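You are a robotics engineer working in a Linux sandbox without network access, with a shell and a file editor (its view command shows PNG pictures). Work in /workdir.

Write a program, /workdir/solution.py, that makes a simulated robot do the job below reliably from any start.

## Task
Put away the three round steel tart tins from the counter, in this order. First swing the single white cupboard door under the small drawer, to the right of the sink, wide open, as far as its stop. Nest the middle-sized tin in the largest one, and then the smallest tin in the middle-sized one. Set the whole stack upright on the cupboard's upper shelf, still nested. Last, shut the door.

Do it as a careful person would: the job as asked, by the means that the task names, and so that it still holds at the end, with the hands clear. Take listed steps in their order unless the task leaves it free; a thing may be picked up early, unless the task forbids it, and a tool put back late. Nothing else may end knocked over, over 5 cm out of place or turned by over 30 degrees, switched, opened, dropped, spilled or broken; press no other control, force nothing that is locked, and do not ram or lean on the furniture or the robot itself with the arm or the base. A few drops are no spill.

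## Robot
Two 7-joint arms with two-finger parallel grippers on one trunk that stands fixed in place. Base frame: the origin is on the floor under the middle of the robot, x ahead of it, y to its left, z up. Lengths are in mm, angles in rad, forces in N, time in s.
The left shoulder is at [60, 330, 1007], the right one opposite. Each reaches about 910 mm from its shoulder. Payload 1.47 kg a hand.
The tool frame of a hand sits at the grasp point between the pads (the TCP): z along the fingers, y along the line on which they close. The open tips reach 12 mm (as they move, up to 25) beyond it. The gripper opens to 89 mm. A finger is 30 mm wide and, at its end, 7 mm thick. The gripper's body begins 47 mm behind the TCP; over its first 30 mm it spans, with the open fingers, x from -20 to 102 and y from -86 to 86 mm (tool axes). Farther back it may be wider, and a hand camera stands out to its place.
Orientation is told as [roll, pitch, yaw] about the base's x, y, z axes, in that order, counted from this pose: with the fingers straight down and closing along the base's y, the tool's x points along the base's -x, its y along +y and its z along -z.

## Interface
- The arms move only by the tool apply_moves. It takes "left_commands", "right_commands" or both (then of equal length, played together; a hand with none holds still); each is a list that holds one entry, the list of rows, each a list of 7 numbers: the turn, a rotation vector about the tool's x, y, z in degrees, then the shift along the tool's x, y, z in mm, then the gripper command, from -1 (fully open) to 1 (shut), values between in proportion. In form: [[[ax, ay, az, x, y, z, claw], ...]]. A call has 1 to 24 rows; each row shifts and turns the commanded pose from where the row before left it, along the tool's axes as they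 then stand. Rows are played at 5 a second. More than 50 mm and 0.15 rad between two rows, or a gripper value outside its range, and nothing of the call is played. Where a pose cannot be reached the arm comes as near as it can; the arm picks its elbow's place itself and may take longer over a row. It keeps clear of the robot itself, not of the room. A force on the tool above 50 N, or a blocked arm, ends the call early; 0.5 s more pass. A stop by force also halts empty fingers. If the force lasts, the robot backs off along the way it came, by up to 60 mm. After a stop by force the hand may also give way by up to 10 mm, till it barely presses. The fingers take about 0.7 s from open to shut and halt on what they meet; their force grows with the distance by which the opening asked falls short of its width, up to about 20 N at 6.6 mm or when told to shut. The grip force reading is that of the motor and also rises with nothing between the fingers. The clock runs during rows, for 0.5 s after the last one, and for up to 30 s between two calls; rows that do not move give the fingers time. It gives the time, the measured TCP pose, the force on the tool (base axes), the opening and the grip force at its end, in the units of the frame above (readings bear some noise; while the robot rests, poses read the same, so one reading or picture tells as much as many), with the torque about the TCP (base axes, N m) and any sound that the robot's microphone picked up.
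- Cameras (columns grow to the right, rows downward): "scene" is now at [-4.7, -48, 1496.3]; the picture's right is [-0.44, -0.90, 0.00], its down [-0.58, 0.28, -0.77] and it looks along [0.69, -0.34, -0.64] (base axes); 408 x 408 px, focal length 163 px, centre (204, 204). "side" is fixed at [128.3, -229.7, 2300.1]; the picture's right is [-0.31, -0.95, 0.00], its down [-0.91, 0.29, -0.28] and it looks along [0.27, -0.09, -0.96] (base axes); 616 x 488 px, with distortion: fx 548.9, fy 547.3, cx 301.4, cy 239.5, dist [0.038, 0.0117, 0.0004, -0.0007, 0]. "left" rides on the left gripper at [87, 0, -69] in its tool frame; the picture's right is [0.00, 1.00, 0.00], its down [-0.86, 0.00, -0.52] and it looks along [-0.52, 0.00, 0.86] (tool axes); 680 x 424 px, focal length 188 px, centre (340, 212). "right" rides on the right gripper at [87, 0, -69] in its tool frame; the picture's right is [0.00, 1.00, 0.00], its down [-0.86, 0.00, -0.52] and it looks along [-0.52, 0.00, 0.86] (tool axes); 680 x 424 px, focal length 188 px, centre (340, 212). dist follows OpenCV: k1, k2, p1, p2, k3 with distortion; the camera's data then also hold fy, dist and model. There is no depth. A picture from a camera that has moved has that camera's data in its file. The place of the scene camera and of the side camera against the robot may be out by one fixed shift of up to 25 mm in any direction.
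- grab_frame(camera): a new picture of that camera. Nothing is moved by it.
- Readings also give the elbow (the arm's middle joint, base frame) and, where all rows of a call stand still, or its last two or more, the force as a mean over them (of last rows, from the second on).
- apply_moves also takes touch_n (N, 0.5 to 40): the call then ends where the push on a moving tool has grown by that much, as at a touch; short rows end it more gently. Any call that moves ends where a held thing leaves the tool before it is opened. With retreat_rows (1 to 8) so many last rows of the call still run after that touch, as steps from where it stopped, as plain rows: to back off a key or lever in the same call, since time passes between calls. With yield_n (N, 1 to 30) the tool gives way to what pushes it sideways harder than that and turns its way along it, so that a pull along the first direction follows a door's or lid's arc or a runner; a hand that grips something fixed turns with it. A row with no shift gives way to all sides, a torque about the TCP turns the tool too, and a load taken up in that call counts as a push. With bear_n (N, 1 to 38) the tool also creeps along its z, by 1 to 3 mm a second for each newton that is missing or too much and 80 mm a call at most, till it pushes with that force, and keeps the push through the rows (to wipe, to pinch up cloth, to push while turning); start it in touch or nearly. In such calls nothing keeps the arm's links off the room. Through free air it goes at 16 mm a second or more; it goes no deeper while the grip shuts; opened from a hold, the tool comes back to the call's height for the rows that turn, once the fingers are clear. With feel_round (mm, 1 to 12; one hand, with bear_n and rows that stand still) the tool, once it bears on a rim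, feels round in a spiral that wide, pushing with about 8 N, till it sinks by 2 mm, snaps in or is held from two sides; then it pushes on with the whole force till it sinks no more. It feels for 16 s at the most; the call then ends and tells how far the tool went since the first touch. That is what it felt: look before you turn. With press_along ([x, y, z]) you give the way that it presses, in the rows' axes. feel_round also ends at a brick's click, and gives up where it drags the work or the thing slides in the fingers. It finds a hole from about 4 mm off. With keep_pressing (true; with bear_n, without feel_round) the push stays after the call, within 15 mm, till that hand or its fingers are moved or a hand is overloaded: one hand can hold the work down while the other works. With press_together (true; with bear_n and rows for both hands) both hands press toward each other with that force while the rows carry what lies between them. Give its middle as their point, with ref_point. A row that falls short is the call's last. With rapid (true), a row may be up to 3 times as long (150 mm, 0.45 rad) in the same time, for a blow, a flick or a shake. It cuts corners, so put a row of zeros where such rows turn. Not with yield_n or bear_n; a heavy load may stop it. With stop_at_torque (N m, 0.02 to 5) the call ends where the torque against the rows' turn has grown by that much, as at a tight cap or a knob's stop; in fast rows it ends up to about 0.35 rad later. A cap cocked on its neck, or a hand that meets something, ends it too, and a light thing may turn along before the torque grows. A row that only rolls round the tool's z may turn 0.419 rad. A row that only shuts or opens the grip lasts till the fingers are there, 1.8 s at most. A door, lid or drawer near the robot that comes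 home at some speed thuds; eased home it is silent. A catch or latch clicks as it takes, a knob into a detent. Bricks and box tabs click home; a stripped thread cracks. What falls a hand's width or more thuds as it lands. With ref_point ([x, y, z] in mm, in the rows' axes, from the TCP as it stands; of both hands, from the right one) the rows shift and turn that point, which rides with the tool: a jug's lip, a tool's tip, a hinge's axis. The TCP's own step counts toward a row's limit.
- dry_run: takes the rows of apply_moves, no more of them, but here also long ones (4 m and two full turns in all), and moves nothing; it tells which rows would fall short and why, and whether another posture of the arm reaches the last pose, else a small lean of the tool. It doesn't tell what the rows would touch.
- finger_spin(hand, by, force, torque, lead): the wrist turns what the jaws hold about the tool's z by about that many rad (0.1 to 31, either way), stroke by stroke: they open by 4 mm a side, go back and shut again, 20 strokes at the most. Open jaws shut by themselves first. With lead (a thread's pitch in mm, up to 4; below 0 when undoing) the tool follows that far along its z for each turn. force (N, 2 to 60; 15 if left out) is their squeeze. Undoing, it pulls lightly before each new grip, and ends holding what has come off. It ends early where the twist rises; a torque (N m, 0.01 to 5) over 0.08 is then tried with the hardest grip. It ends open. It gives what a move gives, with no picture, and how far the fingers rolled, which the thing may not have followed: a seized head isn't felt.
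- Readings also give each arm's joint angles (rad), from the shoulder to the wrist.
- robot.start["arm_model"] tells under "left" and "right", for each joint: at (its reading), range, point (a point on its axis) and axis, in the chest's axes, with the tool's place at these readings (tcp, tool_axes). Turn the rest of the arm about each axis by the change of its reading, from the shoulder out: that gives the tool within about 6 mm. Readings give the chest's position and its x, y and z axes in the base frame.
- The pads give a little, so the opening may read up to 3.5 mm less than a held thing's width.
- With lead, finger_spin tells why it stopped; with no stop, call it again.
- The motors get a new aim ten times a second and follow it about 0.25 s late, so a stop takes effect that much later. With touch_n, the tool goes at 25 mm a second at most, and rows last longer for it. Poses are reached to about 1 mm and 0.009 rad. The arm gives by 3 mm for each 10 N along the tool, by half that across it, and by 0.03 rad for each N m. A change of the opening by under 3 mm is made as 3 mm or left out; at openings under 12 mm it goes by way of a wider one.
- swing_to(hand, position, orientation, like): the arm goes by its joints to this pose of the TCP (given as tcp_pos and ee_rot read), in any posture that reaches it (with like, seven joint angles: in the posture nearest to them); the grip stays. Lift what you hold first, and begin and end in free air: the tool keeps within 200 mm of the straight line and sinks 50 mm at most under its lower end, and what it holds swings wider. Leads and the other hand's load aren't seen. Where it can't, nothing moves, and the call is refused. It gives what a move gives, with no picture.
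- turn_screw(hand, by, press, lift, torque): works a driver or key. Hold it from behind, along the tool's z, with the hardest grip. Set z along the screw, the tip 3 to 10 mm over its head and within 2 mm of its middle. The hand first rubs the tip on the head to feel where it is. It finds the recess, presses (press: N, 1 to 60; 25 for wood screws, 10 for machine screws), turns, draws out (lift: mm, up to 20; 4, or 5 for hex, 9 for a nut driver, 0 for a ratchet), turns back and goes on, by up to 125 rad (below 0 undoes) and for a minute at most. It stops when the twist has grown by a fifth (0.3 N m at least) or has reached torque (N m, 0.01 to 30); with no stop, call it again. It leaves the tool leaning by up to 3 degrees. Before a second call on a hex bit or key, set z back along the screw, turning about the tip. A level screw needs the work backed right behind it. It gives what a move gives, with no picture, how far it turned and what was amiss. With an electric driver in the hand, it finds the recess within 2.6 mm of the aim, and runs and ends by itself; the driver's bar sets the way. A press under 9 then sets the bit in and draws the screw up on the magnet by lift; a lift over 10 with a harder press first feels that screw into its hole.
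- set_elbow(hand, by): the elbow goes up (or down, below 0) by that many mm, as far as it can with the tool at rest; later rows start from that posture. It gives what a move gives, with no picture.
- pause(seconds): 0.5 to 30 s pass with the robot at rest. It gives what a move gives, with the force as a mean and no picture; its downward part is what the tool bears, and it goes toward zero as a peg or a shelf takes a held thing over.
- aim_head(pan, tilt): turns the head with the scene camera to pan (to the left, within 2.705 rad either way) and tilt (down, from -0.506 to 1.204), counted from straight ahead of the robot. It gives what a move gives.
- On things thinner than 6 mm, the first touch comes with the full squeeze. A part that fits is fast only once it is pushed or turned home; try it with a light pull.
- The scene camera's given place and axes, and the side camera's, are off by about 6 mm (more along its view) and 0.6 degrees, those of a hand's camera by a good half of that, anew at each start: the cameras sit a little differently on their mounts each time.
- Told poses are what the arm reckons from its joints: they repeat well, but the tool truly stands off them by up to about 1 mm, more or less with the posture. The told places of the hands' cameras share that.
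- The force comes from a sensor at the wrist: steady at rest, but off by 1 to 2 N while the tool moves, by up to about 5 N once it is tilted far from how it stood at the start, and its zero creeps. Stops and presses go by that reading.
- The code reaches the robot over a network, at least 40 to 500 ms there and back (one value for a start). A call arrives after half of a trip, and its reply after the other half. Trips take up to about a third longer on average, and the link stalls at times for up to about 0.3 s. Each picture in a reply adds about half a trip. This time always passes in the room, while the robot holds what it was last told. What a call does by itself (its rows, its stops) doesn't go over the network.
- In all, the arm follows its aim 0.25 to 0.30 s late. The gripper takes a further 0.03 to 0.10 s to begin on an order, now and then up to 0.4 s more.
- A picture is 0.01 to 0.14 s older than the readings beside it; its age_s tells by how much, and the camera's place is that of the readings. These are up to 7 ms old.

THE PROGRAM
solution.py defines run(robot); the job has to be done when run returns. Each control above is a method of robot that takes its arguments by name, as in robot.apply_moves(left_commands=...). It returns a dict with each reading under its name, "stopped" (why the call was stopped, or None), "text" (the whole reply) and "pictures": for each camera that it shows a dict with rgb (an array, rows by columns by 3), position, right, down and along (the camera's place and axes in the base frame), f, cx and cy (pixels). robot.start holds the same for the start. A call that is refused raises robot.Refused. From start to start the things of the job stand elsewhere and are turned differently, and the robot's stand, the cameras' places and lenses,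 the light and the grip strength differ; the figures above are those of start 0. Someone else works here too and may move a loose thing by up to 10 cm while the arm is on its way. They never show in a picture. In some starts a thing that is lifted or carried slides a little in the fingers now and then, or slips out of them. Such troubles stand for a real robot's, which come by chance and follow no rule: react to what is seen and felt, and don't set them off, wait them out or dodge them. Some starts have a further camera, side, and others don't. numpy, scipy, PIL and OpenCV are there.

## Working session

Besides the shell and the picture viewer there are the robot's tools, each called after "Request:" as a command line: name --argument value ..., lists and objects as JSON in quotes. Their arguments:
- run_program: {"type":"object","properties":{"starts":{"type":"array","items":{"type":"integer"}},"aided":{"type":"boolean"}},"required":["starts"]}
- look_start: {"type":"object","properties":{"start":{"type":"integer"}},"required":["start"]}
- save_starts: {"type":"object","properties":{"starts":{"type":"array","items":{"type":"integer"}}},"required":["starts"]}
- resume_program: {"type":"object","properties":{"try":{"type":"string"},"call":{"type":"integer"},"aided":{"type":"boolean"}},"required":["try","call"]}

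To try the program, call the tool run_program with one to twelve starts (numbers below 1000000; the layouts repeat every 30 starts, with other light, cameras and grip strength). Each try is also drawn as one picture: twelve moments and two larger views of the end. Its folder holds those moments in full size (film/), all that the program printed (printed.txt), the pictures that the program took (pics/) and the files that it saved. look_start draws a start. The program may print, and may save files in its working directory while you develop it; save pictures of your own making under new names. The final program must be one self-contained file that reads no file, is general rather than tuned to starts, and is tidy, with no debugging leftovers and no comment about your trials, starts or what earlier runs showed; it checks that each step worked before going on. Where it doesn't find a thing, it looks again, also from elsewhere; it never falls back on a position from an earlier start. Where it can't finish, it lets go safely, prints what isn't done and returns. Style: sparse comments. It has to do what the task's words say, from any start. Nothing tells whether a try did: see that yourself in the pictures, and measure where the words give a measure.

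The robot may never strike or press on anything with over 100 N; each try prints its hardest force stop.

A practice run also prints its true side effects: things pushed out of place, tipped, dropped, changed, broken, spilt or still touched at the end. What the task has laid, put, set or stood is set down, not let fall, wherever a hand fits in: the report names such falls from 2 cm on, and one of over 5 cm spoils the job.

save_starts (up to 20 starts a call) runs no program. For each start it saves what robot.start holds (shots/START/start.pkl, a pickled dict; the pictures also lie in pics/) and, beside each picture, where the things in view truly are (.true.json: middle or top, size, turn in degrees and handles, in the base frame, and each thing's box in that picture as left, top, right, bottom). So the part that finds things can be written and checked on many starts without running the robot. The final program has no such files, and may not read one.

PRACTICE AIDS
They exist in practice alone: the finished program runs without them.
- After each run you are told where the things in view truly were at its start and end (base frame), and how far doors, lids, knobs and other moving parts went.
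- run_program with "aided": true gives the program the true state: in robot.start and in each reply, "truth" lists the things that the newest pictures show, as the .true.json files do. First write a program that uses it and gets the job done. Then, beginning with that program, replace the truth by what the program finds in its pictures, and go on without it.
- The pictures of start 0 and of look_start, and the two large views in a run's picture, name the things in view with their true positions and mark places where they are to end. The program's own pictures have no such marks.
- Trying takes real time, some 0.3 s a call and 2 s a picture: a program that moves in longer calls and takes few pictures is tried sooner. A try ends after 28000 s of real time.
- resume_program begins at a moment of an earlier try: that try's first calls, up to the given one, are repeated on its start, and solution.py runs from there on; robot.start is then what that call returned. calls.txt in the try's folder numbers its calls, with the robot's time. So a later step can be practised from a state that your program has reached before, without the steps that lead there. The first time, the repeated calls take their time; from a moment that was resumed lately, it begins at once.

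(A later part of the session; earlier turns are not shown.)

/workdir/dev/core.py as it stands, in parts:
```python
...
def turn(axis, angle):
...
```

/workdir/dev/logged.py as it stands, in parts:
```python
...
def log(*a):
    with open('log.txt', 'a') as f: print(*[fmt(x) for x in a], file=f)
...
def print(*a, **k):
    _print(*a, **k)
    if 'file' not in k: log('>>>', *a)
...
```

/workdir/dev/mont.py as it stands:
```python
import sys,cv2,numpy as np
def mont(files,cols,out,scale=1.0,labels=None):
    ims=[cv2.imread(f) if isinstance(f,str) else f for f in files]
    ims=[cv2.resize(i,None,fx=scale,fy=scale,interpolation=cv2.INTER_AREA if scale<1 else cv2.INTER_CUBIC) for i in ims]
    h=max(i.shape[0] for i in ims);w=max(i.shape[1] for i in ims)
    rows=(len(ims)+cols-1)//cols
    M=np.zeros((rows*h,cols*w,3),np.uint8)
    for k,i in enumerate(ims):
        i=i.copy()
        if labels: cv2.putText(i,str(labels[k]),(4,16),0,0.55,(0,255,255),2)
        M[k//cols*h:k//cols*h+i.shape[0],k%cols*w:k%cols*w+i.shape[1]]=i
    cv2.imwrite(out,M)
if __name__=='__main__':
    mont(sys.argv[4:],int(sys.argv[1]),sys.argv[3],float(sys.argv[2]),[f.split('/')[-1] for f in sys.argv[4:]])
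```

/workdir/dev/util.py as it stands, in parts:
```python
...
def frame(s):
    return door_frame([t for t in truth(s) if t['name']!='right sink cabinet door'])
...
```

```bash
cd /workdir && export OMP_NUM_THREADS=1 && cat > dev/rep.py <<'EOF'
import sys,glob,re,ast
from util import frame,np
from core import turn
for run in sorted(glob.glob('runs/'+sys.argv[1]+'*')):
    s=int(run.split('start')[1]); L=open(run+'/log.txt').read().splitlines(); o,h=frame(s%30); c=np.array([150,200,0.])
    out=f'{s} ({s%30})'
    for l in L:
        m=re.match(r'(coarse|frame) (\[.*\]) (\S+)( \S+)?',l)
        if m:
            O=np.array(ast.literal_eval(m[2])); H=np.radians(float(m[3])); e=(O+turn(2,H)@c-o-turn(2,h)@c)@turn(2,h)
            out+=f' {m[1]} {e[0]:.0f},{e[1]:.0f},{np.degrees(H-h):.1f}{m[4] or ""}'
    out+=' home '+','.join(l.split()[2] for l in L if l.startswith('home'))
    out+=' entered '+','.join(l.split()[1] for l in L if l.startswith('entered'))
    out+=' slide '+','.join('%.1f'%np.linalg.norm(ast.literal_eval(l[6:])) for l in L if l.startswith('slide'))
    out+=' shifted '+','.join('%.0f'%float(l.split()[2]) for l in L if l.startswith('shifted'))
    print(out)
    for l in L:
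        if l.startswith('strayed') and float(l.split()[-1])>25 or l.startswith('perched'): print('    ',l[:200])
EOF
./py dev/rep.py 022
```

```text
151 (1) coarse -2,-1,0.3 0.71 frame -1,6,0.8 home 104.95,104.94,-0.25,-0.24 entered -0.2,0.3 slide 0.6,0.8,0.4,2.1 shifted 
158 (8) coarse 1,-9,-0.4 1.38 frame -1,1,0.3 home 104.67,104.66,-0.16,-0.15 entered -0.2,-0.1 slide 0.6,0.9,1.7,1.0 shifted 
167 (17) coarse 7,3,-1.3 0.62 frame -0,1,-0.1 home 105.28,105.28,-0.08,-0.06 entered -0.2,0.2 slide 0.5,2.0,0.4,2.4 shifted 
168 (18) coarse 4,10,0.1 0.71 frame 0,-0,-0.1 home 93.69,93.69,0.01,0.1 entered -0.2,-0.9 slide 0.7,0.9,0.6,1.6 shifted 
169 (19) coarse 17,8,0.9 0.75 frame 1,-0,0.3 home 104.5,104.48,0.22,0.3 entered 0.2,0.4 slide 0.8,0.5,0.3,1.4 shifted 
174 (24) coarse 16,11,-0.4 0.6 frame 1,2,0.4 home 101.86,101.86,0.2,0.28 entered -0.5,0.3 slide 1.3,1.5,0.4,5.4 shifted 59
177 (27) coarse 2,-1,-1.4 0.85 frame -0,-1,0.0 home 101.77,101.73,0.28,0.27 entered 0.8,0.3 slide 0.3,0.6,0.4,1.3 shifted 60,27
178 (28) coarse 20,8,0.3 0.69 frame -2,2,-0.0 home 105.32,105.3,-0.25,-0.23 entered 0.4,0.5 slide 0.3,1.2,0.8,1.0 shifted 
```

```bash
cd /workdir && ls && wc -l src/*.py
```

```text
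dev
pics
py
runs
shots
solution.py
src
src_bak_aided
start0
view
   93 src/a_head.py
  324 src/b_plan.py
  141 src/c_moves.py
  104 src/d_arms.py
  132 src/e0_picture.py
   53 src/e1_eyes.py
  141 src/e2_tins.py
  426 src/f_job.py
 1414 total
```

```bash
cd /workdir && cat src/a_head.py src/b_plan.py src/c_moves.py
```

```text
"""Open the cupboard, nest the three tart tins, shelve the stack, shut the cupboard.

Lengths are in mm. All planning is done in the cupboard's frame, which is found from the
pictures: origin on the floor under the door's hinge, x into the cupboard, y from the hinge
towards the knob, z up.
"""
from collections import namedtuple

import cv2
import numpy as np
from scipy import ndimage, signal
from scipy.spatial.distance import cdist
from scipy.spatial.transform import Rotation

HANDS = ('left', 'right')
UP = np.array([0.0, 0.0, 1.0])

# The furniture's measures.
COUNTER_Z, COUNTER_FRONT, COUNTER_END = 915.0, -42.0, -38.0
SINK_FRONT, SINK_END = 32.0, 448.0
SHELF_Z, SHELF_FRONT = 420.0, 38.0
DOOR_THICK, DOOR_WIDE, DOOR_TOP, DOOR_STOP = 17.0, 388.0, 701.0, np.radians(105)
KNOB, KNOB_WIDE = np.array([-23.0, 360.0, 660.0]), 32.0
FURNITURE = {
    'counter': (COUNTER_FRONT, 610, COUNTER_END, 2500, 872, COUNTER_Z),
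    'shelf': (SHELF_FRONT, 610, 0, 392, 400, SHELF_Z),
    'drawer': (0, 610, -20, 400, 695, 880),
    'drawer knob': (-34, 0, 178, 214, 760, 796),
    'sink unit': (0, 610, 392, 2500, 0, 880),
    'sink knobs': (-36, 0, 730, 850, 640, 685),
    'end panel': (17, 610, -20, 0, 0, 880),
    'brush': (325, 425, 150, 400, 915, 955),
    'glasses': (440, 610, 60, 2500, 915, 1230),
    'tap': (310, 610, 720, 860, 915, 1330),
    'stove': (-90, 610, 1150, 2500, 0, 1020),
    'wall cupboards': (255, 610, -10, 2500, 1370, 2400),
    'wall': (570, 900, -2000, 2500, 0, 2400),
    'bins': (-2000, 900, -2000, -860, 0, 2400),
    'chairs': (-3000, -1200, -2000, 2500, 0, 1000),
}
DOOR = {
    'door': (0, DOOR_THICK, 0, DOOR_WIDE, 125, DOOR_TOP),
    'knob': (-32, 0, 344, 376, 644, 676),
}
TINS = {'large': 34.0, 'middle': 28.0, 'small': 22.0}
TIN_HIGH, TIN_FLOOR = 22.0, 4.0
AJAR = 0.65


class Trouble(Exception):
    """The job can't go on."""


class Mishap(Trouble):
    """Something went amiss that another try may mend."""


class OutOfReach(Trouble):
    """No arm has a clear way to do a move."""


def other(hand):
    return HANDS[hand == 'left']


def turn(axis, angle):
    angle = np.asarray(angle, float)
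    i, j = (axis + 1) % 3, (axis + 2) % 3
    R = np.zeros(angle.shape + (3, 3))
    R[..., axis, axis] = 1
    R[..., i, i] = R[..., j, j] = np.cos(angle)
    R[..., j, i] = np.sin(angle)
    R[..., i, j] = -np.sin(angle)
    return R


def apply(R, v):
    return (R @ np.asarray(v, float)[..., None])[..., 0]


def vec(*parts):
    return np.stack(np.broadcast_arrays(*parts), -1).astype(float)


def bearing(point):
    return np.arctan2(point[1], point[0])


def pointing(heading, tilt):
    """Tool axes with the fingers `tilt` from straight down, leaning along `heading`, camera on top."""
    return turn(2, heading) @ turn(1, -np.asarray(tilt)) @ np.diag([1.0, -1.0, -1.0])


# ---------------------------------------------------------------- the arms and their room

LINKS = [(0, 0, 0), (0, -1, 0), (0, 1, 293), (52.5, 1, 0), (77.5, 1, 342.5), (0, 1, 0), (76, -1, 97)]
FLANGE_TO_TCP = 150.0
SHOULDER = {'left': np.array([60.0, 330, 1007]), 'right': np.array([60.0, -330, 1007])}
JOINT_SIGN = {'left': np.array([-1.0, 1, -1, -1, -1, 1, -1]), 'right': np.array([1.0, 1, 1, -1, 1, 1, 1])}
JOINT_ZERO = np.array([0, 0, 0, np.pi, 0, 0, 0])
JOINT_LOW = np.array([-3.05, -2.02, -3.05, -0.05, -3.05, -1.65, -3.05])
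JOINT_HIGH = np.array([3.05, 2.06, 3.05, 3.15, 3.05, 3.10, 3.05])
JOINT_SPARE = np.array([0.15, 0.05, 0.15, 0.12, 0.15, 0.15, 0.15])
JOINT_WEIGHT = np.array([1.0, 1.0, 0.8, 0.8, 0.5, 0.5, 0.3])
STRETCHED, CARRY_LEAN = 0.4, 0.2
FULL_OPEN, FINGER_HALF = 89.0, 15.0
CAMERA = np.array([87.0, 0, -69])
BODY = [(-150, 162, -458, 458, 680, 740), (-145, -85, -30, 30, 740, 1500), (-110, 50, -90, 90, 1420, 1580),
        (-80, 80, -80, 80, 0, 700), (10, 110, 280, 380, 740, 1055), (10, 110, -380, -280, 740, 1055)]

# Balls that cover the right arm, of which the left is a mirror image: link, middle in the link's frame, radius.
ARM_BALLS = [
    (1, 0, 0, 85, 52), (1, 0, -55, 85, 48), (1, 0, -110, 82, 50), (1, 0, -115, 35, 50), (1, 0, -160, 0, 50),
    (2, 0, 0, -70, 48), (2, 20, 0, -30, 48), (2, 52, 15, 0, 50), (2, 52, -28, 0, 50), (2, 52, -70, 0, 50),
    (3, 0, 0, 70, 50), (3, 40, -40, 72, 48), (3, 77, -85, 70, 48), (3, 77, -88, 35, 46), (3, 77, -90, 0, 46),
    (3, 77, -125, 0, 46), (3, 77, -160, 0, 46),
    (4, 0, 0, -150, 46), (4, 0, 8, -115, 45), (4, 0, 30, -92, 43), (4, 0, 48, -62, 42), (4, 0, 15, -40, 44),
    (4, 0, 54, -3, 47), (4, 0, 18, 0, 46), (4, 0, -18, 0, 46),
    (5, 40, 0, 6, 48), (5, 76, 0, 0, 45), (5, 76, 35, 0, 44), (5, 76, 70, 0, 42),
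    (6, 0, 0, 5, 41), (6, 0, 20, 42, 40), (6, 0, -20, 42, 40), (6, -20, 0, 58, 34), (6, 0, 28, 76, 32),
    (6, 0, -28, 76, 32), (6, 88, 0, 74, 22), (6, 58, 0, 54, 16)]
MIRROR = np.array([[1, -1, 1], [1, 1, -1]] * 4)
FOREARM, WRIST, FINGERS = 11, 22, len(ARM_BALLS) + 2

Plan = namedtuple('Plan', 'hand u q P R cost slack')
Move = namedtuple('Move', 'path low high opening touch prefer anchor load', defaults=((), None, 0, None))


def tip_reach(opening):
    """How far the fingertips lie beyond the TCP."""
    return np.sqrt(55.0 ** 2 - (opening / 2 - 9.0) ** 2) - 30.0


def cover(opening, load=None):
    tip, half = FLANGE_TO_TCP + tip_reach(opening), opening / 2
    balls = ARM_BALLS + [(6, 0, s * (half + y), tip - z, r) for y, z, r in ((21, 70, 21), (10, 42, 17)) for s in (1, -1)]
    balls += [(6, x, s * (half + 3), tip - z, 8) for z in (22, 8) for x in (7, -7) for s in (1, -1)]
    if load:
        balls += [(6, 0, 0, tip - 10, load)]
    return np.array(balls, float)


def box_distance(points, boxes):
    boxes = np.asarray(boxes, np.float32)
    points = points.astype(np.float32)
    gaps = [np.abs(points[..., k, None] - (boxes[:, 2 * k] + boxes[:, 2 * k + 1]) / 2)
            - (boxes[:, 2 * k + 1] - boxes[:, 2 * k]) / 2 for k in range(3)]
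    outside = np.sqrt(sum(np.maximum(g, 0) ** 2 for g in gaps))
    return outside + np.minimum(np.maximum(np.maximum(gaps[0], gaps[1]), gaps[2]), 0)


def ball_distance(a, radius_a, b, radius_b):
    square = (a * a).sum(-1)[..., None] + (b * b).sum(-1)[..., None, :] - 2 * a @ np.swapaxes(b, -1, -2)
    return (np.sqrt(np.maximum(square, 0)) - radius_a[:, None] - radius_b).min((-1, -2))


def apart(a, b):
    return cdist(a * JOINT_WEIGHT, b * JOINT_WEIGHT)


class Room:
    """Where everything stands, and which arm motions are clear."""

    def __init__(self):
        self.origin, self.heading = np.zeros(3), 0.0
        self.door = 0.0
        self.tins = {}
        self.joints, self.rest = {}, {}
        self.random = np.random.default_rng(0)

    @property
    def axes(self):
        return turn(2, self.heading)

    def from_base(self, points):
        return (np.asarray(points, float) - self.origin) @ self.axes

    def to_base(self, points):
        return np.asarray(points, float) @ self.axes.T + self.origin

    def door_limit(self):
        """How far the door can open before it meets its stop, or the robot that stands in its way."""
        angles = np.linspace(0, DOOR_STOP, 211)
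        edge = vec(0, np.linspace(200, DOOR_WIDE, 20), DOOR_TOP - 5)
        gaps = box_distance(self.to_base(apply(turn(2, angles)[:, None], edge)), BODY).min((1, 2))
        return angles[(gaps < 3) & (angles > np.pi / 2)].min(initial=DOOR_STOP)

    def links(self, hand, q):
        angles = np.asarray(q, float) * JOINT_SIGN[hand] + JOINT_ZERO
        shape = angles.shape[:-1] + (3,)
        x, y, z = (np.broadcast_to(a, shape) for a in self.axes)
        p = np.broadcast_to(self.from_base(SHOULDER[hand]), shape)
        places, frames = [], []
        for j, (offset, twist, length) in enumerate(LINKS):
            if twist:
                y, z = twist * z, -twist * y
            p = p + offset * x + length * z
            c, s = np.cos(angles[..., j, None]), np.sin(angles[..., j, None])
            x, y = c * x + s * y, c * y - s * x
            places.append(p)
            frames.append(np.stack([x, y, z], -1))
        return np.stack(places, -2), np.stack(frames, -3)

    def tool(self, hand, q):
        p, R = self.links(hand, q)
        return p[..., 6, :] + FLANGE_TO_TCP * R[..., 6, :, 2], R[..., 6, :, :]

    def solve(self, hand, q, P, R, steps, softness=1e-5):
        """Least joint motion towards a tool pose, as the robot's own controller makes it."""
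        for _ in range(steps):
            p, frames = self.links(hand, q)
            tcp = p[..., 6, :] + FLANGE_TO_TCP * frames[..., 6, :, 2]
            spin = np.cross(frames[..., 6, :, :], R, axis=-2).sum(-1) / 2
            error = np.concatenate([(P - tcp) / 400, spin], -1)
            axes = frames[..., 2] * JOINT_SIGN[hand][:, None]
            Jt = np.concatenate([np.cross(axes, tcp[..., None, :] - p) / 400, axes], -1)
            damping = (softness + 0.05 * (error ** 2).sum(-1))[..., None, None] * np.eye(6)
            dq = (Jt @ np.linalg.solve(np.swapaxes(Jt, -1, -2) @ Jt + damping, error[..., None]))[..., 0]
            q = np.clip(q + dq / np.maximum(1, np.abs(dq).max(-1, keepdims=True) / 0.6), JOINT_LOW, JOINT_HIGH)
        return q

    def balls(self, hand, q, table):
        p, R = self.links(hand, q)
        link = table[:, 0].astype(int)
        middles = table[:, 1:4] * (MIRROR[link] if hand == 'left' else 1)
        return p[..., link, :] + (R[..., link, :, :] * middles[:, None]).sum(-1)

    def clearance(self, hand, q, opening, door=None, touch=(), load=None):
        """Spare room, in mm, to the furniture, the door, the tins and the robot itself.

        The fingers and their load may touch the things named in `touch`.
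        """
        table = cover(opening, load)
        C, radius = self.balls(hand, q, table), table[:, 4]

        def spare(names, distance, margin):
            margins = np.full((len(table), len(names)), margin, np.float32) + radius[:, None].astype(np.float32)
            margins[FINGERS:, [n in touch for n in names]] = -1000
            return (distance - margins).min((-1, -2))

        gaps = [spare(FURNITURE, box_distance(C, list(FURNITURE.values())), 7)]
        gaps.append(spare(DOOR, box_distance(C @ turn(2, self.door if door is None else door), list(DOOR.values())), 7))
        if self.tins:
            feet = np.array(list(self.tins.values()))
            across = np.linalg.norm(C[..., None, :2] - feet[:, :2], axis=-1) - [TINS[n] for n in self.tins]
            above = np.abs(C[..., None, 2] - feet[:, 2]) - TIN_HIGH
            gaps.append(spare(self.tins, np.hypot(np.maximum(across, 0), np.maximum(above, 0)), 3))
        body = box_distance(self.to_base(C[..., FOREARM:, :]), BODY) - radius[FOREARM:, None]
        idle = cover(FULL_OPEN)
        idle_balls = self.balls(other(hand), self.joints[other(hand)], idle)
        gaps.append(np.minimum(body.min((-1, -2)) - 25, ball_distance(C, radius, idle_balls, idle[:, 4]) - 40))
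        gaps.append(ball_distance(C[..., WRIST:, :], radius[WRIST:], C[..., :5, :], radius[:5]) - 20)
        gaps.append(ball_distance(C[..., 35:36, :], radius[35:36], C[..., 15:20, :], radius[15:20]) - 10)
        return np.stack(gaps, -1)

    def seeds(self, hand, targets):
        n = len(targets)
        offset = self.to_base(targets) - SHOULDER[hand]
        q = self.random.uniform([-0.8, -0.6, -1.0, 0.7, -2.6, -1.0, -2.6], [0.8, 1.8, 1.0, 2.6, 2.6, 1.8, 2.6], (n, 7))
        q[:, 0] += np.arctan2(offset[:, 1], offset[:, 0]) * JOINT_SIGN[hand][0]
        q[:n // 8] = self.joints[hand]
        return np.clip(q, JOINT_LOW, JOINT_HIGH)

    def judge(self, hand, move, u, seeds, anchor, steps, near=None):
        """Follow the paths of the choices `u` from the postures `seeds`, and rate them."""
        P, R, door = move.path(u)
        n, m = P.shape[:2]
        R = np.broadcast_to(R, (n, m, 3, 3))
        anchor %= m
        q = np.empty((n, m, 7))
        q[:, anchor] = self.solve(hand, seeds, P[:, anchor], R[:, anchor], steps)
        for k in [*range(anchor + 1, m), *range(anchor - 1, -1, -1)]:
            q[:, k] = self.solve(hand, q[:, k - np.sign(k - anchor)], P[:, k], R[:, k], 3)
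        p, axes = self.tool(hand, q)
        miss = (np.linalg.norm(p - P, axis=-1) + 100 * np.linalg.norm(axes - R, axis=(-1, -2))).max(1)
        limits = np.minimum(q - JOINT_LOW, JOINT_HIGH - q) - JOINT_SPARE
        jump = np.abs(np.diff(q, axis=1)).max((1, 2), initial=0)
        bend = q[..., 3].min(1) - STRETCHED - 0.05
        slack = np.stack([200 * limits.min((1, 2)), np.where(bend > 0, 110 * bend ** 2, 200 * bend), 200 * (0.45 - jump),
                          100 * (1.5 - np.abs(q[..., 2]).max(1)), np.where(miss < 1.5, 100, -miss)], -1)
        cost = (np.maximum(1 - slack / 35, 0) ** 2).sum(1) + (np.maximum(-slack, 0) / 5 + 5 * (slack < 0)).sum(1)
        cost += 0.12 * np.linalg.norm((q[:, 0] - self.joints[hand]) * JOINT_WEIGHT, axis=1)
        if near is not None:
            cost += 0.4 * np.linalg.norm(q[:, -1] - near, axis=1)
        if move.prefer:
            cost += move.prefer(u)
        keep = np.argsort(cost)[:max(1, min(n, 2500 // m))]
        door = None if door is None else np.broadcast_to(door, (n, m))[keep]
        gaps = self.clearance(hand, q[keep], move.opening, door, move.touch, move.load).min(1)
        cost = cost[keep] + (2 * np.maximum(1 - gaps / 30, 0) ** 2 + np.maximum(-gaps, 0) / 5 + 5 * (gaps < 0)).sum(1)
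        slack = np.minimum(slack[keep].min(1), gaps.min(1))
        return [Plan(hand, u[i], q[i], P[i], R[i], c, s) for i, c, s in zip(keep, cost, slack)]

    def search(self, hand, move, effort=1, near=None):
        """The best choice of a move's free values and of the arm's posture."""
        low, high = np.array(move.low, float), np.array(move.high, float)
        u = self.random.uniform(low, high, (300 * effort, len(low)))
        plans = self.judge(hand, move, u, self.seeds(hand, move.path(u)[0][:, move.anchor]), move.anchor, 25, near)
        for spread in np.geomspace(0.2, 0.025, 3 + 3 * effort):
            plans = sorted(plans, key=lambda p: p.cost)[:max(3, int(120 * spread))]
            if plans[0].slack < -250:
                break
            parents = [plans[i] for i in self.random.integers(len(plans), size=100)]
            u = np.array([p.u for p in parents])
            u = np.clip(u + spread * (high - low) * self.random.normal(size=u.shape) * (self.random.random(u.shape) < 0.6), low, high)
            q = np.array([p.q[move.anchor] for p in parents])
            plans += self.judge(hand, move, u, q + 2 * spread * self.random.normal(size=q.shape), move.anchor, 10, near)
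        return min(plans, key=lambda p: p.cost)

    def best(self, move, hands=HANDS, effort=1, near=None):
        """The best plan for a move by one arm, with the other one parked."""
        joints = self.joints
        for effort in (effort, 2 * effort + 1):
            plans = []
            for hand in hands:
                self.joints = {**self.rest, hand: joints[hand]}
                plans.append(self.search(hand, move, effort, near))
            self.joints = joints
            if max(p.slack for p in plans) >= 0:
                return min((p for p in plans if p.slack >= 0), key=lambda p: p.cost)
        return None

    def choose_rest(self):
        """Folded postures over each arm's own shoulder, turned away from the other arm."""
        options = np.array([[-away, -0.45, 0, 2.35, 0, 1.2, 0] for away in (1.3, 0.9, 1.7, 2.1, 0.5, 2.5)])
        for hand in HANDS:
            self.rest[hand] = options[np.minimum(self.clearance(hand, options, FULL_OPEN)[:, 0], 120).argmax()]

    def redo(self, plan, move, first=0):
        """The same choices for a corrected move, from the arm's present posture at its pose `first`."""
        return self.judge(plan.hand, move, plan.u[None], self.joints[plan.hand][None], first, 10)[0]

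    def level(self, hand, q, upright):
        """The postures nearest to `q` in which the tool's direction `upright` points nearly up, and their lean."""
        P, R = self.tool(hand, q)
        up = R @ upright
        axis = np.cross(up, UP)
        excess = np.maximum(np.arccos(up[:, 2].clip(-1, 1)) - CARRY_LEAN / 2, 0)
        axis *= (excess / (np.linalg.norm(axis, axis=1) + 1e-9))[:, None]
        q = self.solve(hand, q, P, Rotation.from_rotvec(axis).as_matrix() @ R, 3, 0.02)
        return q, np.arccos((self.tool(hand, q)[1] @ upright)[:, 2].clip(-1, 1))

    def route(self, hand, goal, opening, start=None, load=None, upright=None):
        """Postures that lead through free air to `goal`; a load is kept upright on the way."""
        ends = np.array([self.joints[hand] if start is None else start, goal])
        end_gaps = self.clearance(hand, ends, opening, load=load)

        def check(q):
            good = ((q > np.minimum(JOINT_LOW + JOINT_SPARE, ends.min(0) - 0.01))
                    & (q < np.maximum(JOINT_HIGH - JOINT_SPARE, ends.max(0) + 0.01))).all(1)
            good &= q[:, 3] > min(STRETCHED + 0.1, ends[:, 3].min() - 0.01)
            good &= np.abs(q[:, 2]) < max(1.4, np.abs(ends[:, 2]).max() + 0.01)
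            if upright is not None:
                q, lean = self.level(hand, q, upright)
                good &= lean < CARRY_LEAN
            needed = np.minimum(wanted, (end_gaps - 3 + 30 * apart(q, ends)[..., None]).min(1))
            return q, good & (self.clearance(hand, q, opening, load=load) >= needed).all(-1)

        def leg(a, b):
            q, good = check(np.linspace(a, b, int(np.linalg.norm((b - a) * JOINT_WEIGHT) / 0.025) + 2))
            if not good.all() or np.abs(np.diff(q, axis=0)).max() > 0.15:
                return None
            steps = int(np.abs(np.diff(q, axis=0)).sum(0).max() / (0.8 if upright is None else 0.35)) + 1
            return list(q[np.linspace(0, len(q) - 1, steps + 1).round().astype(int)[1:-1]]) + [b]

        for wanted, rounds in ((25, 25), (15, 40), (5, 60), (0, 100)):
            chain = ends if leg(*ends) else self.grow(ends, check, rounds)
            if chain is not None:
                break
        else:
            raise Trouble(f'the {hand} arm found no clear way')
        way, at = [], 0
        while at < len(chain) - 1:
            for to in range(len(chain) - 1, at, -1):
                steps = leg(chain[at], chain[to])
                if steps:
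                    break
            way, at = way + (steps or [chain[to]]), to
        return way

    def grow(self, ends, check, rounds):
        """Grow a tree of clear postures from each end until the two meet."""
        nodes, parents = [ends[:1], ends[1:]], [[0], [0]]
        for k in range(2 * rounds):
            side = k % 2
            tree, other = nodes[side], nodes[1 - side]
            aims = ends[0] + self.random.random((60, 1)) * (ends[1] - ends[0])
            aims += self.random.normal(size=aims.shape) * self.random.uniform(0.2, 1.2, (60, 1))
            aims[:15] = other[self.random.integers(len(other), size=15)]
            roots = apart(aims, tree).argmin(1)
            roots[40:] = self.random.integers(len(tree), size=20)
            q, alive = tree[roots], np.arange(len(aims))
            for step in range(1, 13):
                way = aims[alive] - q
                moved, good = check(q + 0.04 * way / (np.linalg.norm(way * JOINT_WEIGHT, axis=1, keepdims=True) + 1e-6))
                good &= np.abs(moved - q).max(1) < 0.15
                q, alive = moved[good], alive[good]
                if not len(q):
                    break
                if step % 3 == 0:
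                    parents[side] += list(roots[alive])
                    roots[alive] = len(nodes[side]) + np.arange(len(q))
                    nodes[side] = np.vstack([nodes[side], q])
            fresh = nodes[side][len(tree):]
            gaps = apart(fresh, other)
            for i in np.argsort(gaps.min(1))[:3]:
                j = gaps[i].argmin()
                q, good = check(np.linspace(fresh[i], other[j], int(gaps[i, j] / 0.03) + 2))
                if good.all() and np.abs(np.diff(q, axis=0)).max() < 0.15:
                    chains = {side: [len(tree) + i], 1 - side: [j]}
                    for end, chain in chains.items():
                        while chain[-1]:
                            chain.append(parents[end][chain[-1]])
                    return np.vstack([nodes[0][chains[0][::-1]], nodes[1][chains[1]]])
        return None


# ---------------------------------------------------------------- the moves of the job
# A move maps rows of free values to tool paths: places, axes and the door's angle along the way.

KNOB_OPENING, PULL_STEPS, SHOVE_STEPS = 62.0, 8, 12
HOVER, CARRY_HIGH, SIGHT_BACK = 60.0, 42.0, 75.0
NEST_DEPTH, STACK_DEPTH = 13.0, 18.5
GRIP, LIFTED, SIGHT, LANDED = 2, 3, 9, 12


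def between(keys, counts):
    """Points along straight legs through `keys`; each leg has its count of steps."""
    keys = np.broadcast_arrays(*keys)
    legs = [a + (b - a) * (k + 1) / n for a, b, n in zip(keys, keys[1:], counts) for k in range(n)]
    return np.stack([keys[0]] + legs, 1)


def forward(heading):
    return vec(np.cos(heading), np.sin(heading), 0)


def view_move(place, target):
    """Put the hand's camera near `place`, with `target` well in its picture."""
    def path(u):
        camera = place + u[:, :3] * np.linalg.norm(target - np.array(place))
        sight = target - camera
        elevation = np.arctan2(np.hypot(sight[:, 0], sight[:, 1]), -sight[:, 2])
        R = pointing(np.arctan2(sight[:, 1], sight[:, 0]), elevation + u[:, 3])
        return (camera - apply(R, CAMERA))[:, None], R[:, None], None
    return Move(path, [-0.15, -0.15, -0.05, 0.3], [0.15, 0.15, 0.05, 0.7], FULL_OPEN, (), lambda u: 15 * (u[:, :2] ** 2).sum(1))


def pull_move(start):
    """Come up to the knob, take it, draw the door part way open and back off."""
    def path(u):
        tilt, roll, angle = u.T
        R = turn(0, roll) @ pointing(0, tilt)
        corner = tip_reach(KNOB_WIDE) * R[:, 0, 2] + FINGER_HALF * np.abs(R[:, 0, 0])
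        along = (corner + KNOB[0] + 4) / R[:, 0, 2]
        back = between([along + 75, along, along, along + 50], (3, PULL_STEPS, 2))
        door = between([start, start, angle, angle], (3, PULL_STEPS, 2))
        swing = turn(2, door)
        return apply(swing, KNOB - back[..., None] * R[:, None, :, 2]), swing @ R[:, None], door
    return Move(path, [0.75, -2.2, AJAR + 0.05], [1.75, 2.2, 1.0], KNOB_OPENING, ('door', 'knob'),
                lambda u: 0.1 * u[:, 1] ** 2 + 0.5 * (1.0 - u[:, 2]))


def shove_point(R, radius, height, side, gap):
    """The TCP, in the door's frame, with the shut fingertips `gap` off its inner (1) or outer (-1) face."""
    tip = tip_reach(0) * R[..., 2]
    bulge = FINGER_HALF * np.abs(R[..., 0, 0]) + 7 * np.abs(R[..., 0, 1])
    return vec(DOOR_THICK * (side > 0) + side * (bulge + gap), radius, height) - tip


def shove_move(start, end, hooked=False):
    """Push the door from one angle to another with the shut fingertips, or hook them round its free edge."""
    side = 1 if end > start else -1
    counts = (2, 1, SHOVE_STEPS, 1, 2)

    def path(u):
        radius, height = u[:, 0, None], u[:, 1, None]
        first, last = u[:, 2:5], u[:, 2:5] + u[:, 5:8]
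        lean, slant, roll = np.moveaxis(between([first] * 3 + [last] * 3, counts), -1, 0)
        R = turn(0, slant) @ pointing(np.pi * (side > 0), lean) @ turn(2, roll)
        door = between([[start]] * 3 + [[end]] * 3, counts)
        gap = between([[30.0], [30.0], [0.0], [0.0], [25.0], [25.0]], counts)
        if hooked:
            gap = gap + (DOOR_WIDE - radius) * np.tan(np.maximum(-lean, 0)) / np.sin(-slant)
        back = between([[70.0], [0.0], [0.0], [0.0], [0.0], [60.0]], counts)
        P = shove_point(R, radius, height, side, gap) - back[..., None] * R[..., 2]
        return apply(turn(2, door), P), turn(2, door) @ R, door

    def prefer(u):
        return (360 - u[:, 0]) / 150 + 0.1 * (u[:, 5:] ** 2).sum(1) + 100 * np.maximum(low[2] - u[:, 2] - u[:, 5], 0)

    low, high = [200, 580, 0.15, -1.3, -3.3, -1.2, -1.5, -2.2], [360, 678, 1.5, 1.3, 3.3, 1.2, 1.5, 2.2]
    if hooked:
        low, high = [374, 420, -0.8, -1.6, -3.3, -0.3, -0.4, -0.6], [374, 620, 0.4, -0.7, 3.3, 0.6, 0.2, 0.6]
    return Move(path, low, high, 0.0, ('door',), prefer)


def grip_offset(name, tilt):
    """The middle of a gripped tin's foot in the tool's axes."""
    depth = STACK_DEPTH if name == 'large' else NEST_DEPTH
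    ahead = np.maximum(FINGER_HALF * (1 - tilt / 0.8), -2)
    corner = np.array([-FINGER_HALF, 0, tip_reach(2 * TINS[name] - 2)])
    return corner + apply(np.swapaxes(pointing(0, tilt), -1, -2), vec(ahead, 0, depth - TIN_HIGH))


def holding(feet, heading, tilt, offset):
    R = pointing(heading, tilt)
    return feet - apply(R, offset[:, None]), R, None


def grip_opening(name):
    return min(FULL_OPEN, 2 * TINS[name] + 22)


def dip_lean(name):
    """How far a tin is tipped forward to dip the far edge of its foot into the next larger one."""
    return 8.4 / TINS[name]


def transfer_move(name, source, target, facing, nesting):
    """Take a tin from above, bring it low over the counter to within sight of `target`, and on to it."""
    counts = (2, 1, 6, 2, 1, 2, 2)

    def path(u):
        tilt, first, last = u[:, 0], facing + u[:, 1], facing + u[:, 1] + u[:, 2]
        lift, ahead = CARRY_HIGH * UP, forward(last) * nesting
        feet = between([source + HOVER * UP, source, vec(*source[:2], max(source[2] + 20, COUNTER_Z + CARRY_HIGH)),
                        target - SIGHT_BACK * ahead + lift, target - 8 * ahead + lift, target + nesting * 28 * UP,
                        target + 14 * ahead + nesting * 15 * UP, target + 14 * ahead + HOVER * UP], counts)
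        tilts = between([tilt] * 4 + [tilt - nesting * dip_lean(name)] * 2 + [tilt] * 2, counts)
        return holding(feet, between([first] * 3 + [last] * 5, counts), tilts, grip_offset(name, tilt))
    return Move(path, [0.25, -1.9, -1.0], [1.05, 1.9, 1.0], grip_opening(name), ('counter', name, 'large'),
                lambda u: 4 * (u[:, 0] - 0.5) ** 2 + 0.2 * u[:, 2] ** 2, load=TINS[name])


def lift_move(source, tilt, facing):
    """Take the stack from above and lift it just clear of the counter."""
    def path(u):
        feet = between([source[None] + HOVER * UP, source, source + 35 * UP], (2, 1))
        return holding(feet, facing + u, tilt, grip_offset('large', np.full(len(u), tilt)))
    return Move(path, [-1.9], [1.9], FULL_OPEN, ('counter', *TINS), anchor=1)


def shelve_move():
    """Bring the stack down on to the shelf; the way back is the same."""
    def path(u):
        tilt, heading, deep, across, out, side, high = u.T
        spot = vec(deep, across, SHELF_Z)
        clear = spot + 14 * UP - 35 * pointing(heading, tilt)[:, :, 2]
        feet = between([clear + vec(-out, side, high), clear, spot + 14 * UP, spot], (2, 1, 1))
        return holding(feet, heading[:, None], tilt[:, None], grip_offset('large', tilt))
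    whole = SHELF_FRONT + TINS['large'] + 6
    return Move(path, [0.45, -0.9, SHELF_FRONT + 25, 75, 30, -50, 0], [1.1, 0.9, 130, 320, 80, 50, 55],
                FULL_OPEN, ('shelf',),
                lambda u: np.maximum(whole - u[:, 2], 0) / 3 + np.maximum(115 - u[:, 2], 0) / 40 + 2 * (u[:, 0] - 0.7) ** 2,
                -1, TINS['large'] + 2)
```

```bash
cd /workdir && cat src/d_arms.py src/e0_picture.py
```

```text
# ---------------------------------------------------------------- driving the arms

FINGERS_DOWN = np.diag([-1.0, 1.0, -1.0])


class Arms:
    """The robot's controls and readings, in the cupboard's frame."""

    def __init__(self, robot, room):
        self.robot, self.room = robot, room
        self.readings = {}
        self.asked = dict.fromkeys(HANDS, FULL_OPEN)
        self.note(robot.start)

    def note(self, reply):
        self.readings.update(reply)
        self.room.joints = {hand: np.array(self.readings[f'{hand}_joint angles'], float) for hand in HANDS}
        return reply

    def pose(self, hand):
        R = Rotation.from_euler('xyz', self.readings[f'{hand}_ee_rot']).as_matrix() @ FINGERS_DOWN
        return self.room.from_base(self.readings[f'{hand}_tcp_pos']), self.room.axes.T @ R

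    def force(self, hand):
        return np.array(self.readings[f'{hand}_ft_force']) @ self.room.axes

    def opening(self, hand):
        return self.readings[f'{hand}_opening']

    def holding(self, hand):
        return self.asked[hand] == 0 and self.opening(hand) > 15

    def play(self, hand, rows, **options):
        """Play rows of turn and shift; returns why they ended early, if they did."""
        claw = float(np.clip(1 - 2 * self.asked[hand] / FULL_OPEN, -1, 1))
        rows = [[*map(float, row), claw] for row in rows]
        for first in range(0, len(rows), 24):
            reply = self.note(self.robot.apply_moves(**{f'{hand}_commands': [rows[first:first + 24]]}, **options))
            early = reply['stopped'] or next((key for key in reply if 'out of reach' in key), None)
            if early:
                return early
        return None

    def attempt(self, hand, places, axes=None, step=30.0, **options):
        """Move the tool through poses; returns why it ended early, if it did."""
        p, R = self.pose(hand)
        places = np.reshape(places, (-1, 3))
        rows = []
        for place, goal in zip(places, np.broadcast_to(R if axes is None else axes, (len(places), 3, 3))):
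            spin = Rotation.from_matrix(R.T @ goal).as_rotvec()
            count = int(max(np.linalg.norm(place - p) / step, np.linalg.norm(spin) / 0.12)) + 1
            for _ in range(count):
                rows.append([*np.degrees(spin / count), *((place - p) / count @ R)])
                R = R @ Rotation.from_rotvec(spin / count).as_matrix()
            p = place
        return self.play(hand, rows, **options)

    def follow(self, hand, places, axes=None, step=30.0, **options):
        early = self.attempt(hand, places, axes, step, **options)
        if early:
            raise Mishap(f'the {hand} arm stopped short: {early}')

    def grip(self, hand, opening, **options):
        self.asked[hand] = opening
        self.play(hand, np.zeros((1, 6)), **options)
        return self.opening(hand)

    def swing(self, hand, q):
        p, R = self.room.tool(hand, q)
        angles = Rotation.from_matrix(self.room.axes @ R @ FINGERS_DOWN).as_euler('xyz')
        try:
            reply = self.note(self.robot.swing_to(hand=hand, position=self.room.to_base(p).tolist(),
                                                  orientation=angles.tolist(), like=q.tolist()))
        except self.robot.Refused:
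            return self.follow(hand, *self.room.tool(hand, np.linspace(self.room.joints[hand], q, 9)[1:]))
        if reply['stopped']:
            raise Mishap(f'the {hand} arm stopped short: {reply["stopped"]}')

    def travel(self, hand, goal, load=None, upright=None):
        """Go through free air to a posture, planning anew if the arm strays from the way."""
        for _ in range(4):
            for q in self.room.route(hand, goal, self.opening(hand), load=load, upright=upright):
                self.swing(hand, q)
                planned, real = self.room.balls(hand, np.array([q, self.room.joints[hand]]), cover(0))
                if np.abs((self.room.joints[hand] - q) * JOINT_WEIGHT).max() > 0.1: log('strayed', hand, q, self.room.joints[hand], np.linalg.norm(real - planned, axis=1).max())
                if np.linalg.norm(real - planned, axis=1).max() > 30:
                    break
            else:
                return
        raise Mishap(f'the {hand} arm would not take the planned posture')

    def park(self, hand):
        if np.abs(self.room.joints[hand] - self.room.rest[hand]).max() > 0.2:
            self.travel(hand, self.room.rest[hand])

    def withdraw(self, hand, distance=40.0):
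        """Draw the hand back along its fingers, or up, whichever leaves it the most room."""
        p, R = self.pose(hand)
        ways = distance * np.array([-R[:, 2], UP, (UP - R[:, 2]) / 2, [-1, 0, 0], [0, 0, 0]])
        q = self.room.solve(hand, np.tile(self.room.joints[hand], (len(ways), 1)), p + ways, R, 5)
        spare = self.room.clearance(hand, q, self.opening(hand)).min(1)
        self.attempt(hand, p + ways[0 if spare[0] >= min(spare[-1], 5) else spare.argmax()], step=15)


# ---------------------------------------------------------------- pictures

FINGERTIP = np.array([(15.3, 6, -16), (15.3, 6, -1), (15.3, 1, -1), (14, 0, -2), (-14, 0, -2), (-15.2, 0, -31)])


def climb(score, start, reach, count):
    """The best values near `start`, and their score: a grid of `count` a side within `reach`, then ever finer ones."""
    best, reach = np.array(start, float), np.array(reach, float)
    for count in [count] + [5] * 6:
        grid = best + reach * lattice([-1, 1] * len(best), count)
        scores = score(grid)
        best, reach = grid[scores.argmax()], reach * 2.5 / (count - 1)
    return best, scores.max()


def lattice(box, count=2):
    return np.stack(np.meshgrid(*[np.linspace(a, b, count) for a, b in np.reshape(box, (-1, 2))]), -1).reshape(-1, len(box) // 2)


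def circle(middle, radius, axes=np.eye(3)):
    return middle[..., None, :] + radius * forward(np.linspace(0, 2 * np.pi, 49)) @ np.swapaxes(axes, -1, -2)


def clearly(contrast):
    """How plainly a contrast shows all along a curve, from -1 to 1; a small hidden part does not count against it."""
    return np.nansum(np.tanh(3 * contrast), -1) / np.maximum(np.isfinite(contrast).sum(-1), 0.7 * contrast.shape[-1])


class Picture:
    """A camera's picture with the robot's own parts blanked out, placed in the cupboard's frame."""

    def __init__(self, data, room):
        self.data, self.room = data, room
        self.position = np.array(data['position'], float)
        self.directions = np.array([data['right'], data['down'], data['along']], float)
        self.focus = np.array([data['f'], data.get('fy', data['f'])])
        self.middle = np.array([data['cx'], data['cy']]) - 0.5
        self.colour = np.log(cv2.GaussianBlur(np.asarray(data['rgb'], np.float32), (0, 0), 0.5) + 8)
        self.grey = self.colour[..., 1].copy()

    @property
    def place(self):
        return self.room.from_base(self.position)

    def pixels(self, points):
        seen = (points - self.place) @ (self.directions @ self.room.axes).T
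        return self.middle + self.focus * seen[..., :2] / np.maximum(seen[..., 2:], 1)

    def rays(self, pixels):
        """Lines of sight in the robot's axes."""
        flat = (pixels - self.middle) / self.focus
        return vec(flat[..., 0], flat[..., 1], 1) @ self.directions

    def at(self, pixels):
        return ndimage.map_coordinates(self.grey, [pixels[..., 1], pixels[..., 0]], order=1, cval=np.nan)

    def across(self, curve, offsets):
        """The brightness beside each piece of a curve, so many pixels to its right."""
        pixels = self.pixels(curve)
        along = np.diff(pixels, axis=-2)
        normal = along[..., ::-1] * [-1, 1] / (np.linalg.norm(along, axis=-1, keepdims=True) + 1e-9)
        return [self.at(pixels[..., :-1, :] + along / 2 + offset * normal) for offset in offsets]

    def line(self, curve):
        """How clearly a bright line runs along a curve."""
        width = max(1.3, 1.2 * self.focus[0] / np.linalg.norm(curve.reshape(-1, 3).mean(0) - self.place))
        left, on, right = self.across(curve, (-width, 0, width))
        return clearly(on - (left + right) / 2)

    def rings(self, middle, reach, radius, axes=np.eye(3)):
        """The likeliest rings of a radius in a plane through `middle` and within reach of it, as (strength, middle)."""
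        steps = np.arange(-reach - 40, reach + 41)
        plane = middle + vec(steps[:, None], steps, 0) @ axes.T
        slope = np.nan_to_num(np.tensordot([1, 1j], np.gradient(self.at(self.pixels(plane))), 1))
        offset = np.arange(-40, 41)[:, None] + 1j * np.arange(-40, 41)
        weight = np.exp(-(np.abs(offset) - radius) ** 2 / 4.5)
        # Squaring the slope makes both flanks of a rim count alike.
        strength = signal.fftconvolve(slope ** 2 / (np.abs(slope) ** 2 + 0.06 ** 2),
                                      weight / weight.sum() * np.exp(-2j * np.angle(offset)), 'valid').real
        peaks = (strength == ndimage.maximum_filter(strength, 9)) & (strength > 0.15)
        return sorted(zip(strength[peaks], plane[40:-40, 40:-40][peaks]), key=lambda ring: -ring[0])

    def blank(self, solid):
        solid = solid[(self.room.to_base(solid) - self.position) @ self.directions[2] > 10]
        if len(solid) > 2:
            hull = cv2.convexHull(self.pixels(solid).round().astype(np.int32))
            self.grey[cv2.fillConvexPoly(np.zeros(self.grey.shape, np.uint8), hull, 1) > 0] = np.nan

    def blank_gripper(self, p, R, opening):
        half, tip = opening / 2, tip_reach(opening)
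        for parts in (lattice((-14, 15, half + 2, half + 9, tip - 38, tip)),
                      np.vstack([lattice((-17, 17, half + 2, half + 26, tip - 50, tip - 34)), lattice((-20, 20, 10, 75, -75, -60))]),
                      lattice((-20, 38, 0, 45, -75, -47))):
            for side in (1, -1):
                self.blank(p + parts * [1, side, 1] @ R.T)

    def blank_robot(self, own=None):
        for box, distance in zip(BODY, box_distance(self.position, BODY)):
            if distance > 0:
                self.blank(self.room.from_base(lattice(box, 8)))
        table, shape = cover(FULL_OPEN), np.vstack([lattice([-0.7, 0.7] * 3), 1.2 * np.eye(3), -1.2 * np.eye(3)])
        for hand in HANDS:
            balls = zip(self.room.balls(hand, self.room.joints[hand], table), table[:, 4])
            for middle, radius in list(balls)[:WRIST if hand == own else None]:
                self.blank(middle + radius * shape)

    def surfaces(self):
        """A spread of downward lines of sight, and how much each looks like red floor and like dark steel."""
        stride = max(1, round(self.focus[0] / 22))
        v, u = np.mgrid[stride // 2:self.grey.shape[0]:stride, stride // 2:self.grey.shape[1]:stride]
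        rays = self.rays(vec(u, v))
        usable = ~np.isnan(self.grey[v, u]) & (rays[..., 2] < -0.35 * np.linalg.norm(rays, axis=-1))
        if usable.sum() < 50:
            return np.empty((0, 3)), np.empty(0), np.empty(0)
        red, green, _ = cv2.blur(self.colour, (3, 3))[v, u][usable].T
        floor = np.clip((red - green - np.percentile(red - green, 15) - 0.14) / 0.1, 0, 1)
        white = np.percentile(green[floor < 0.5], 65)
        return rays[usable], floor, np.clip((white - green - 0.3) / 0.35, 0, 1) * (1 - floor)

    def fit_fingertips(self, p, R, opening):
        """How far the hand's camera truly sits from its told place, in the tool's axes, and how clearly that shows."""
        outline = between(list(FINGERTIP[:, None]), (4, 3, 1, 6, 6))[0] + [0, opening / 2, tip_reach(opening)]

        def score(shifts):
            total = 0
            for side in (1, -1):
                outside, inside = self.across(p + (outline * [1, side, 1] - shifts[:, None]) @ R.T, (side, -side))
                total = total + np.nan_to_num(np.tanh(outside - inside)).mean(-1) / 2
            return total
        return climb(score, np.zeros(3), [10, 10, 10], 15)
```

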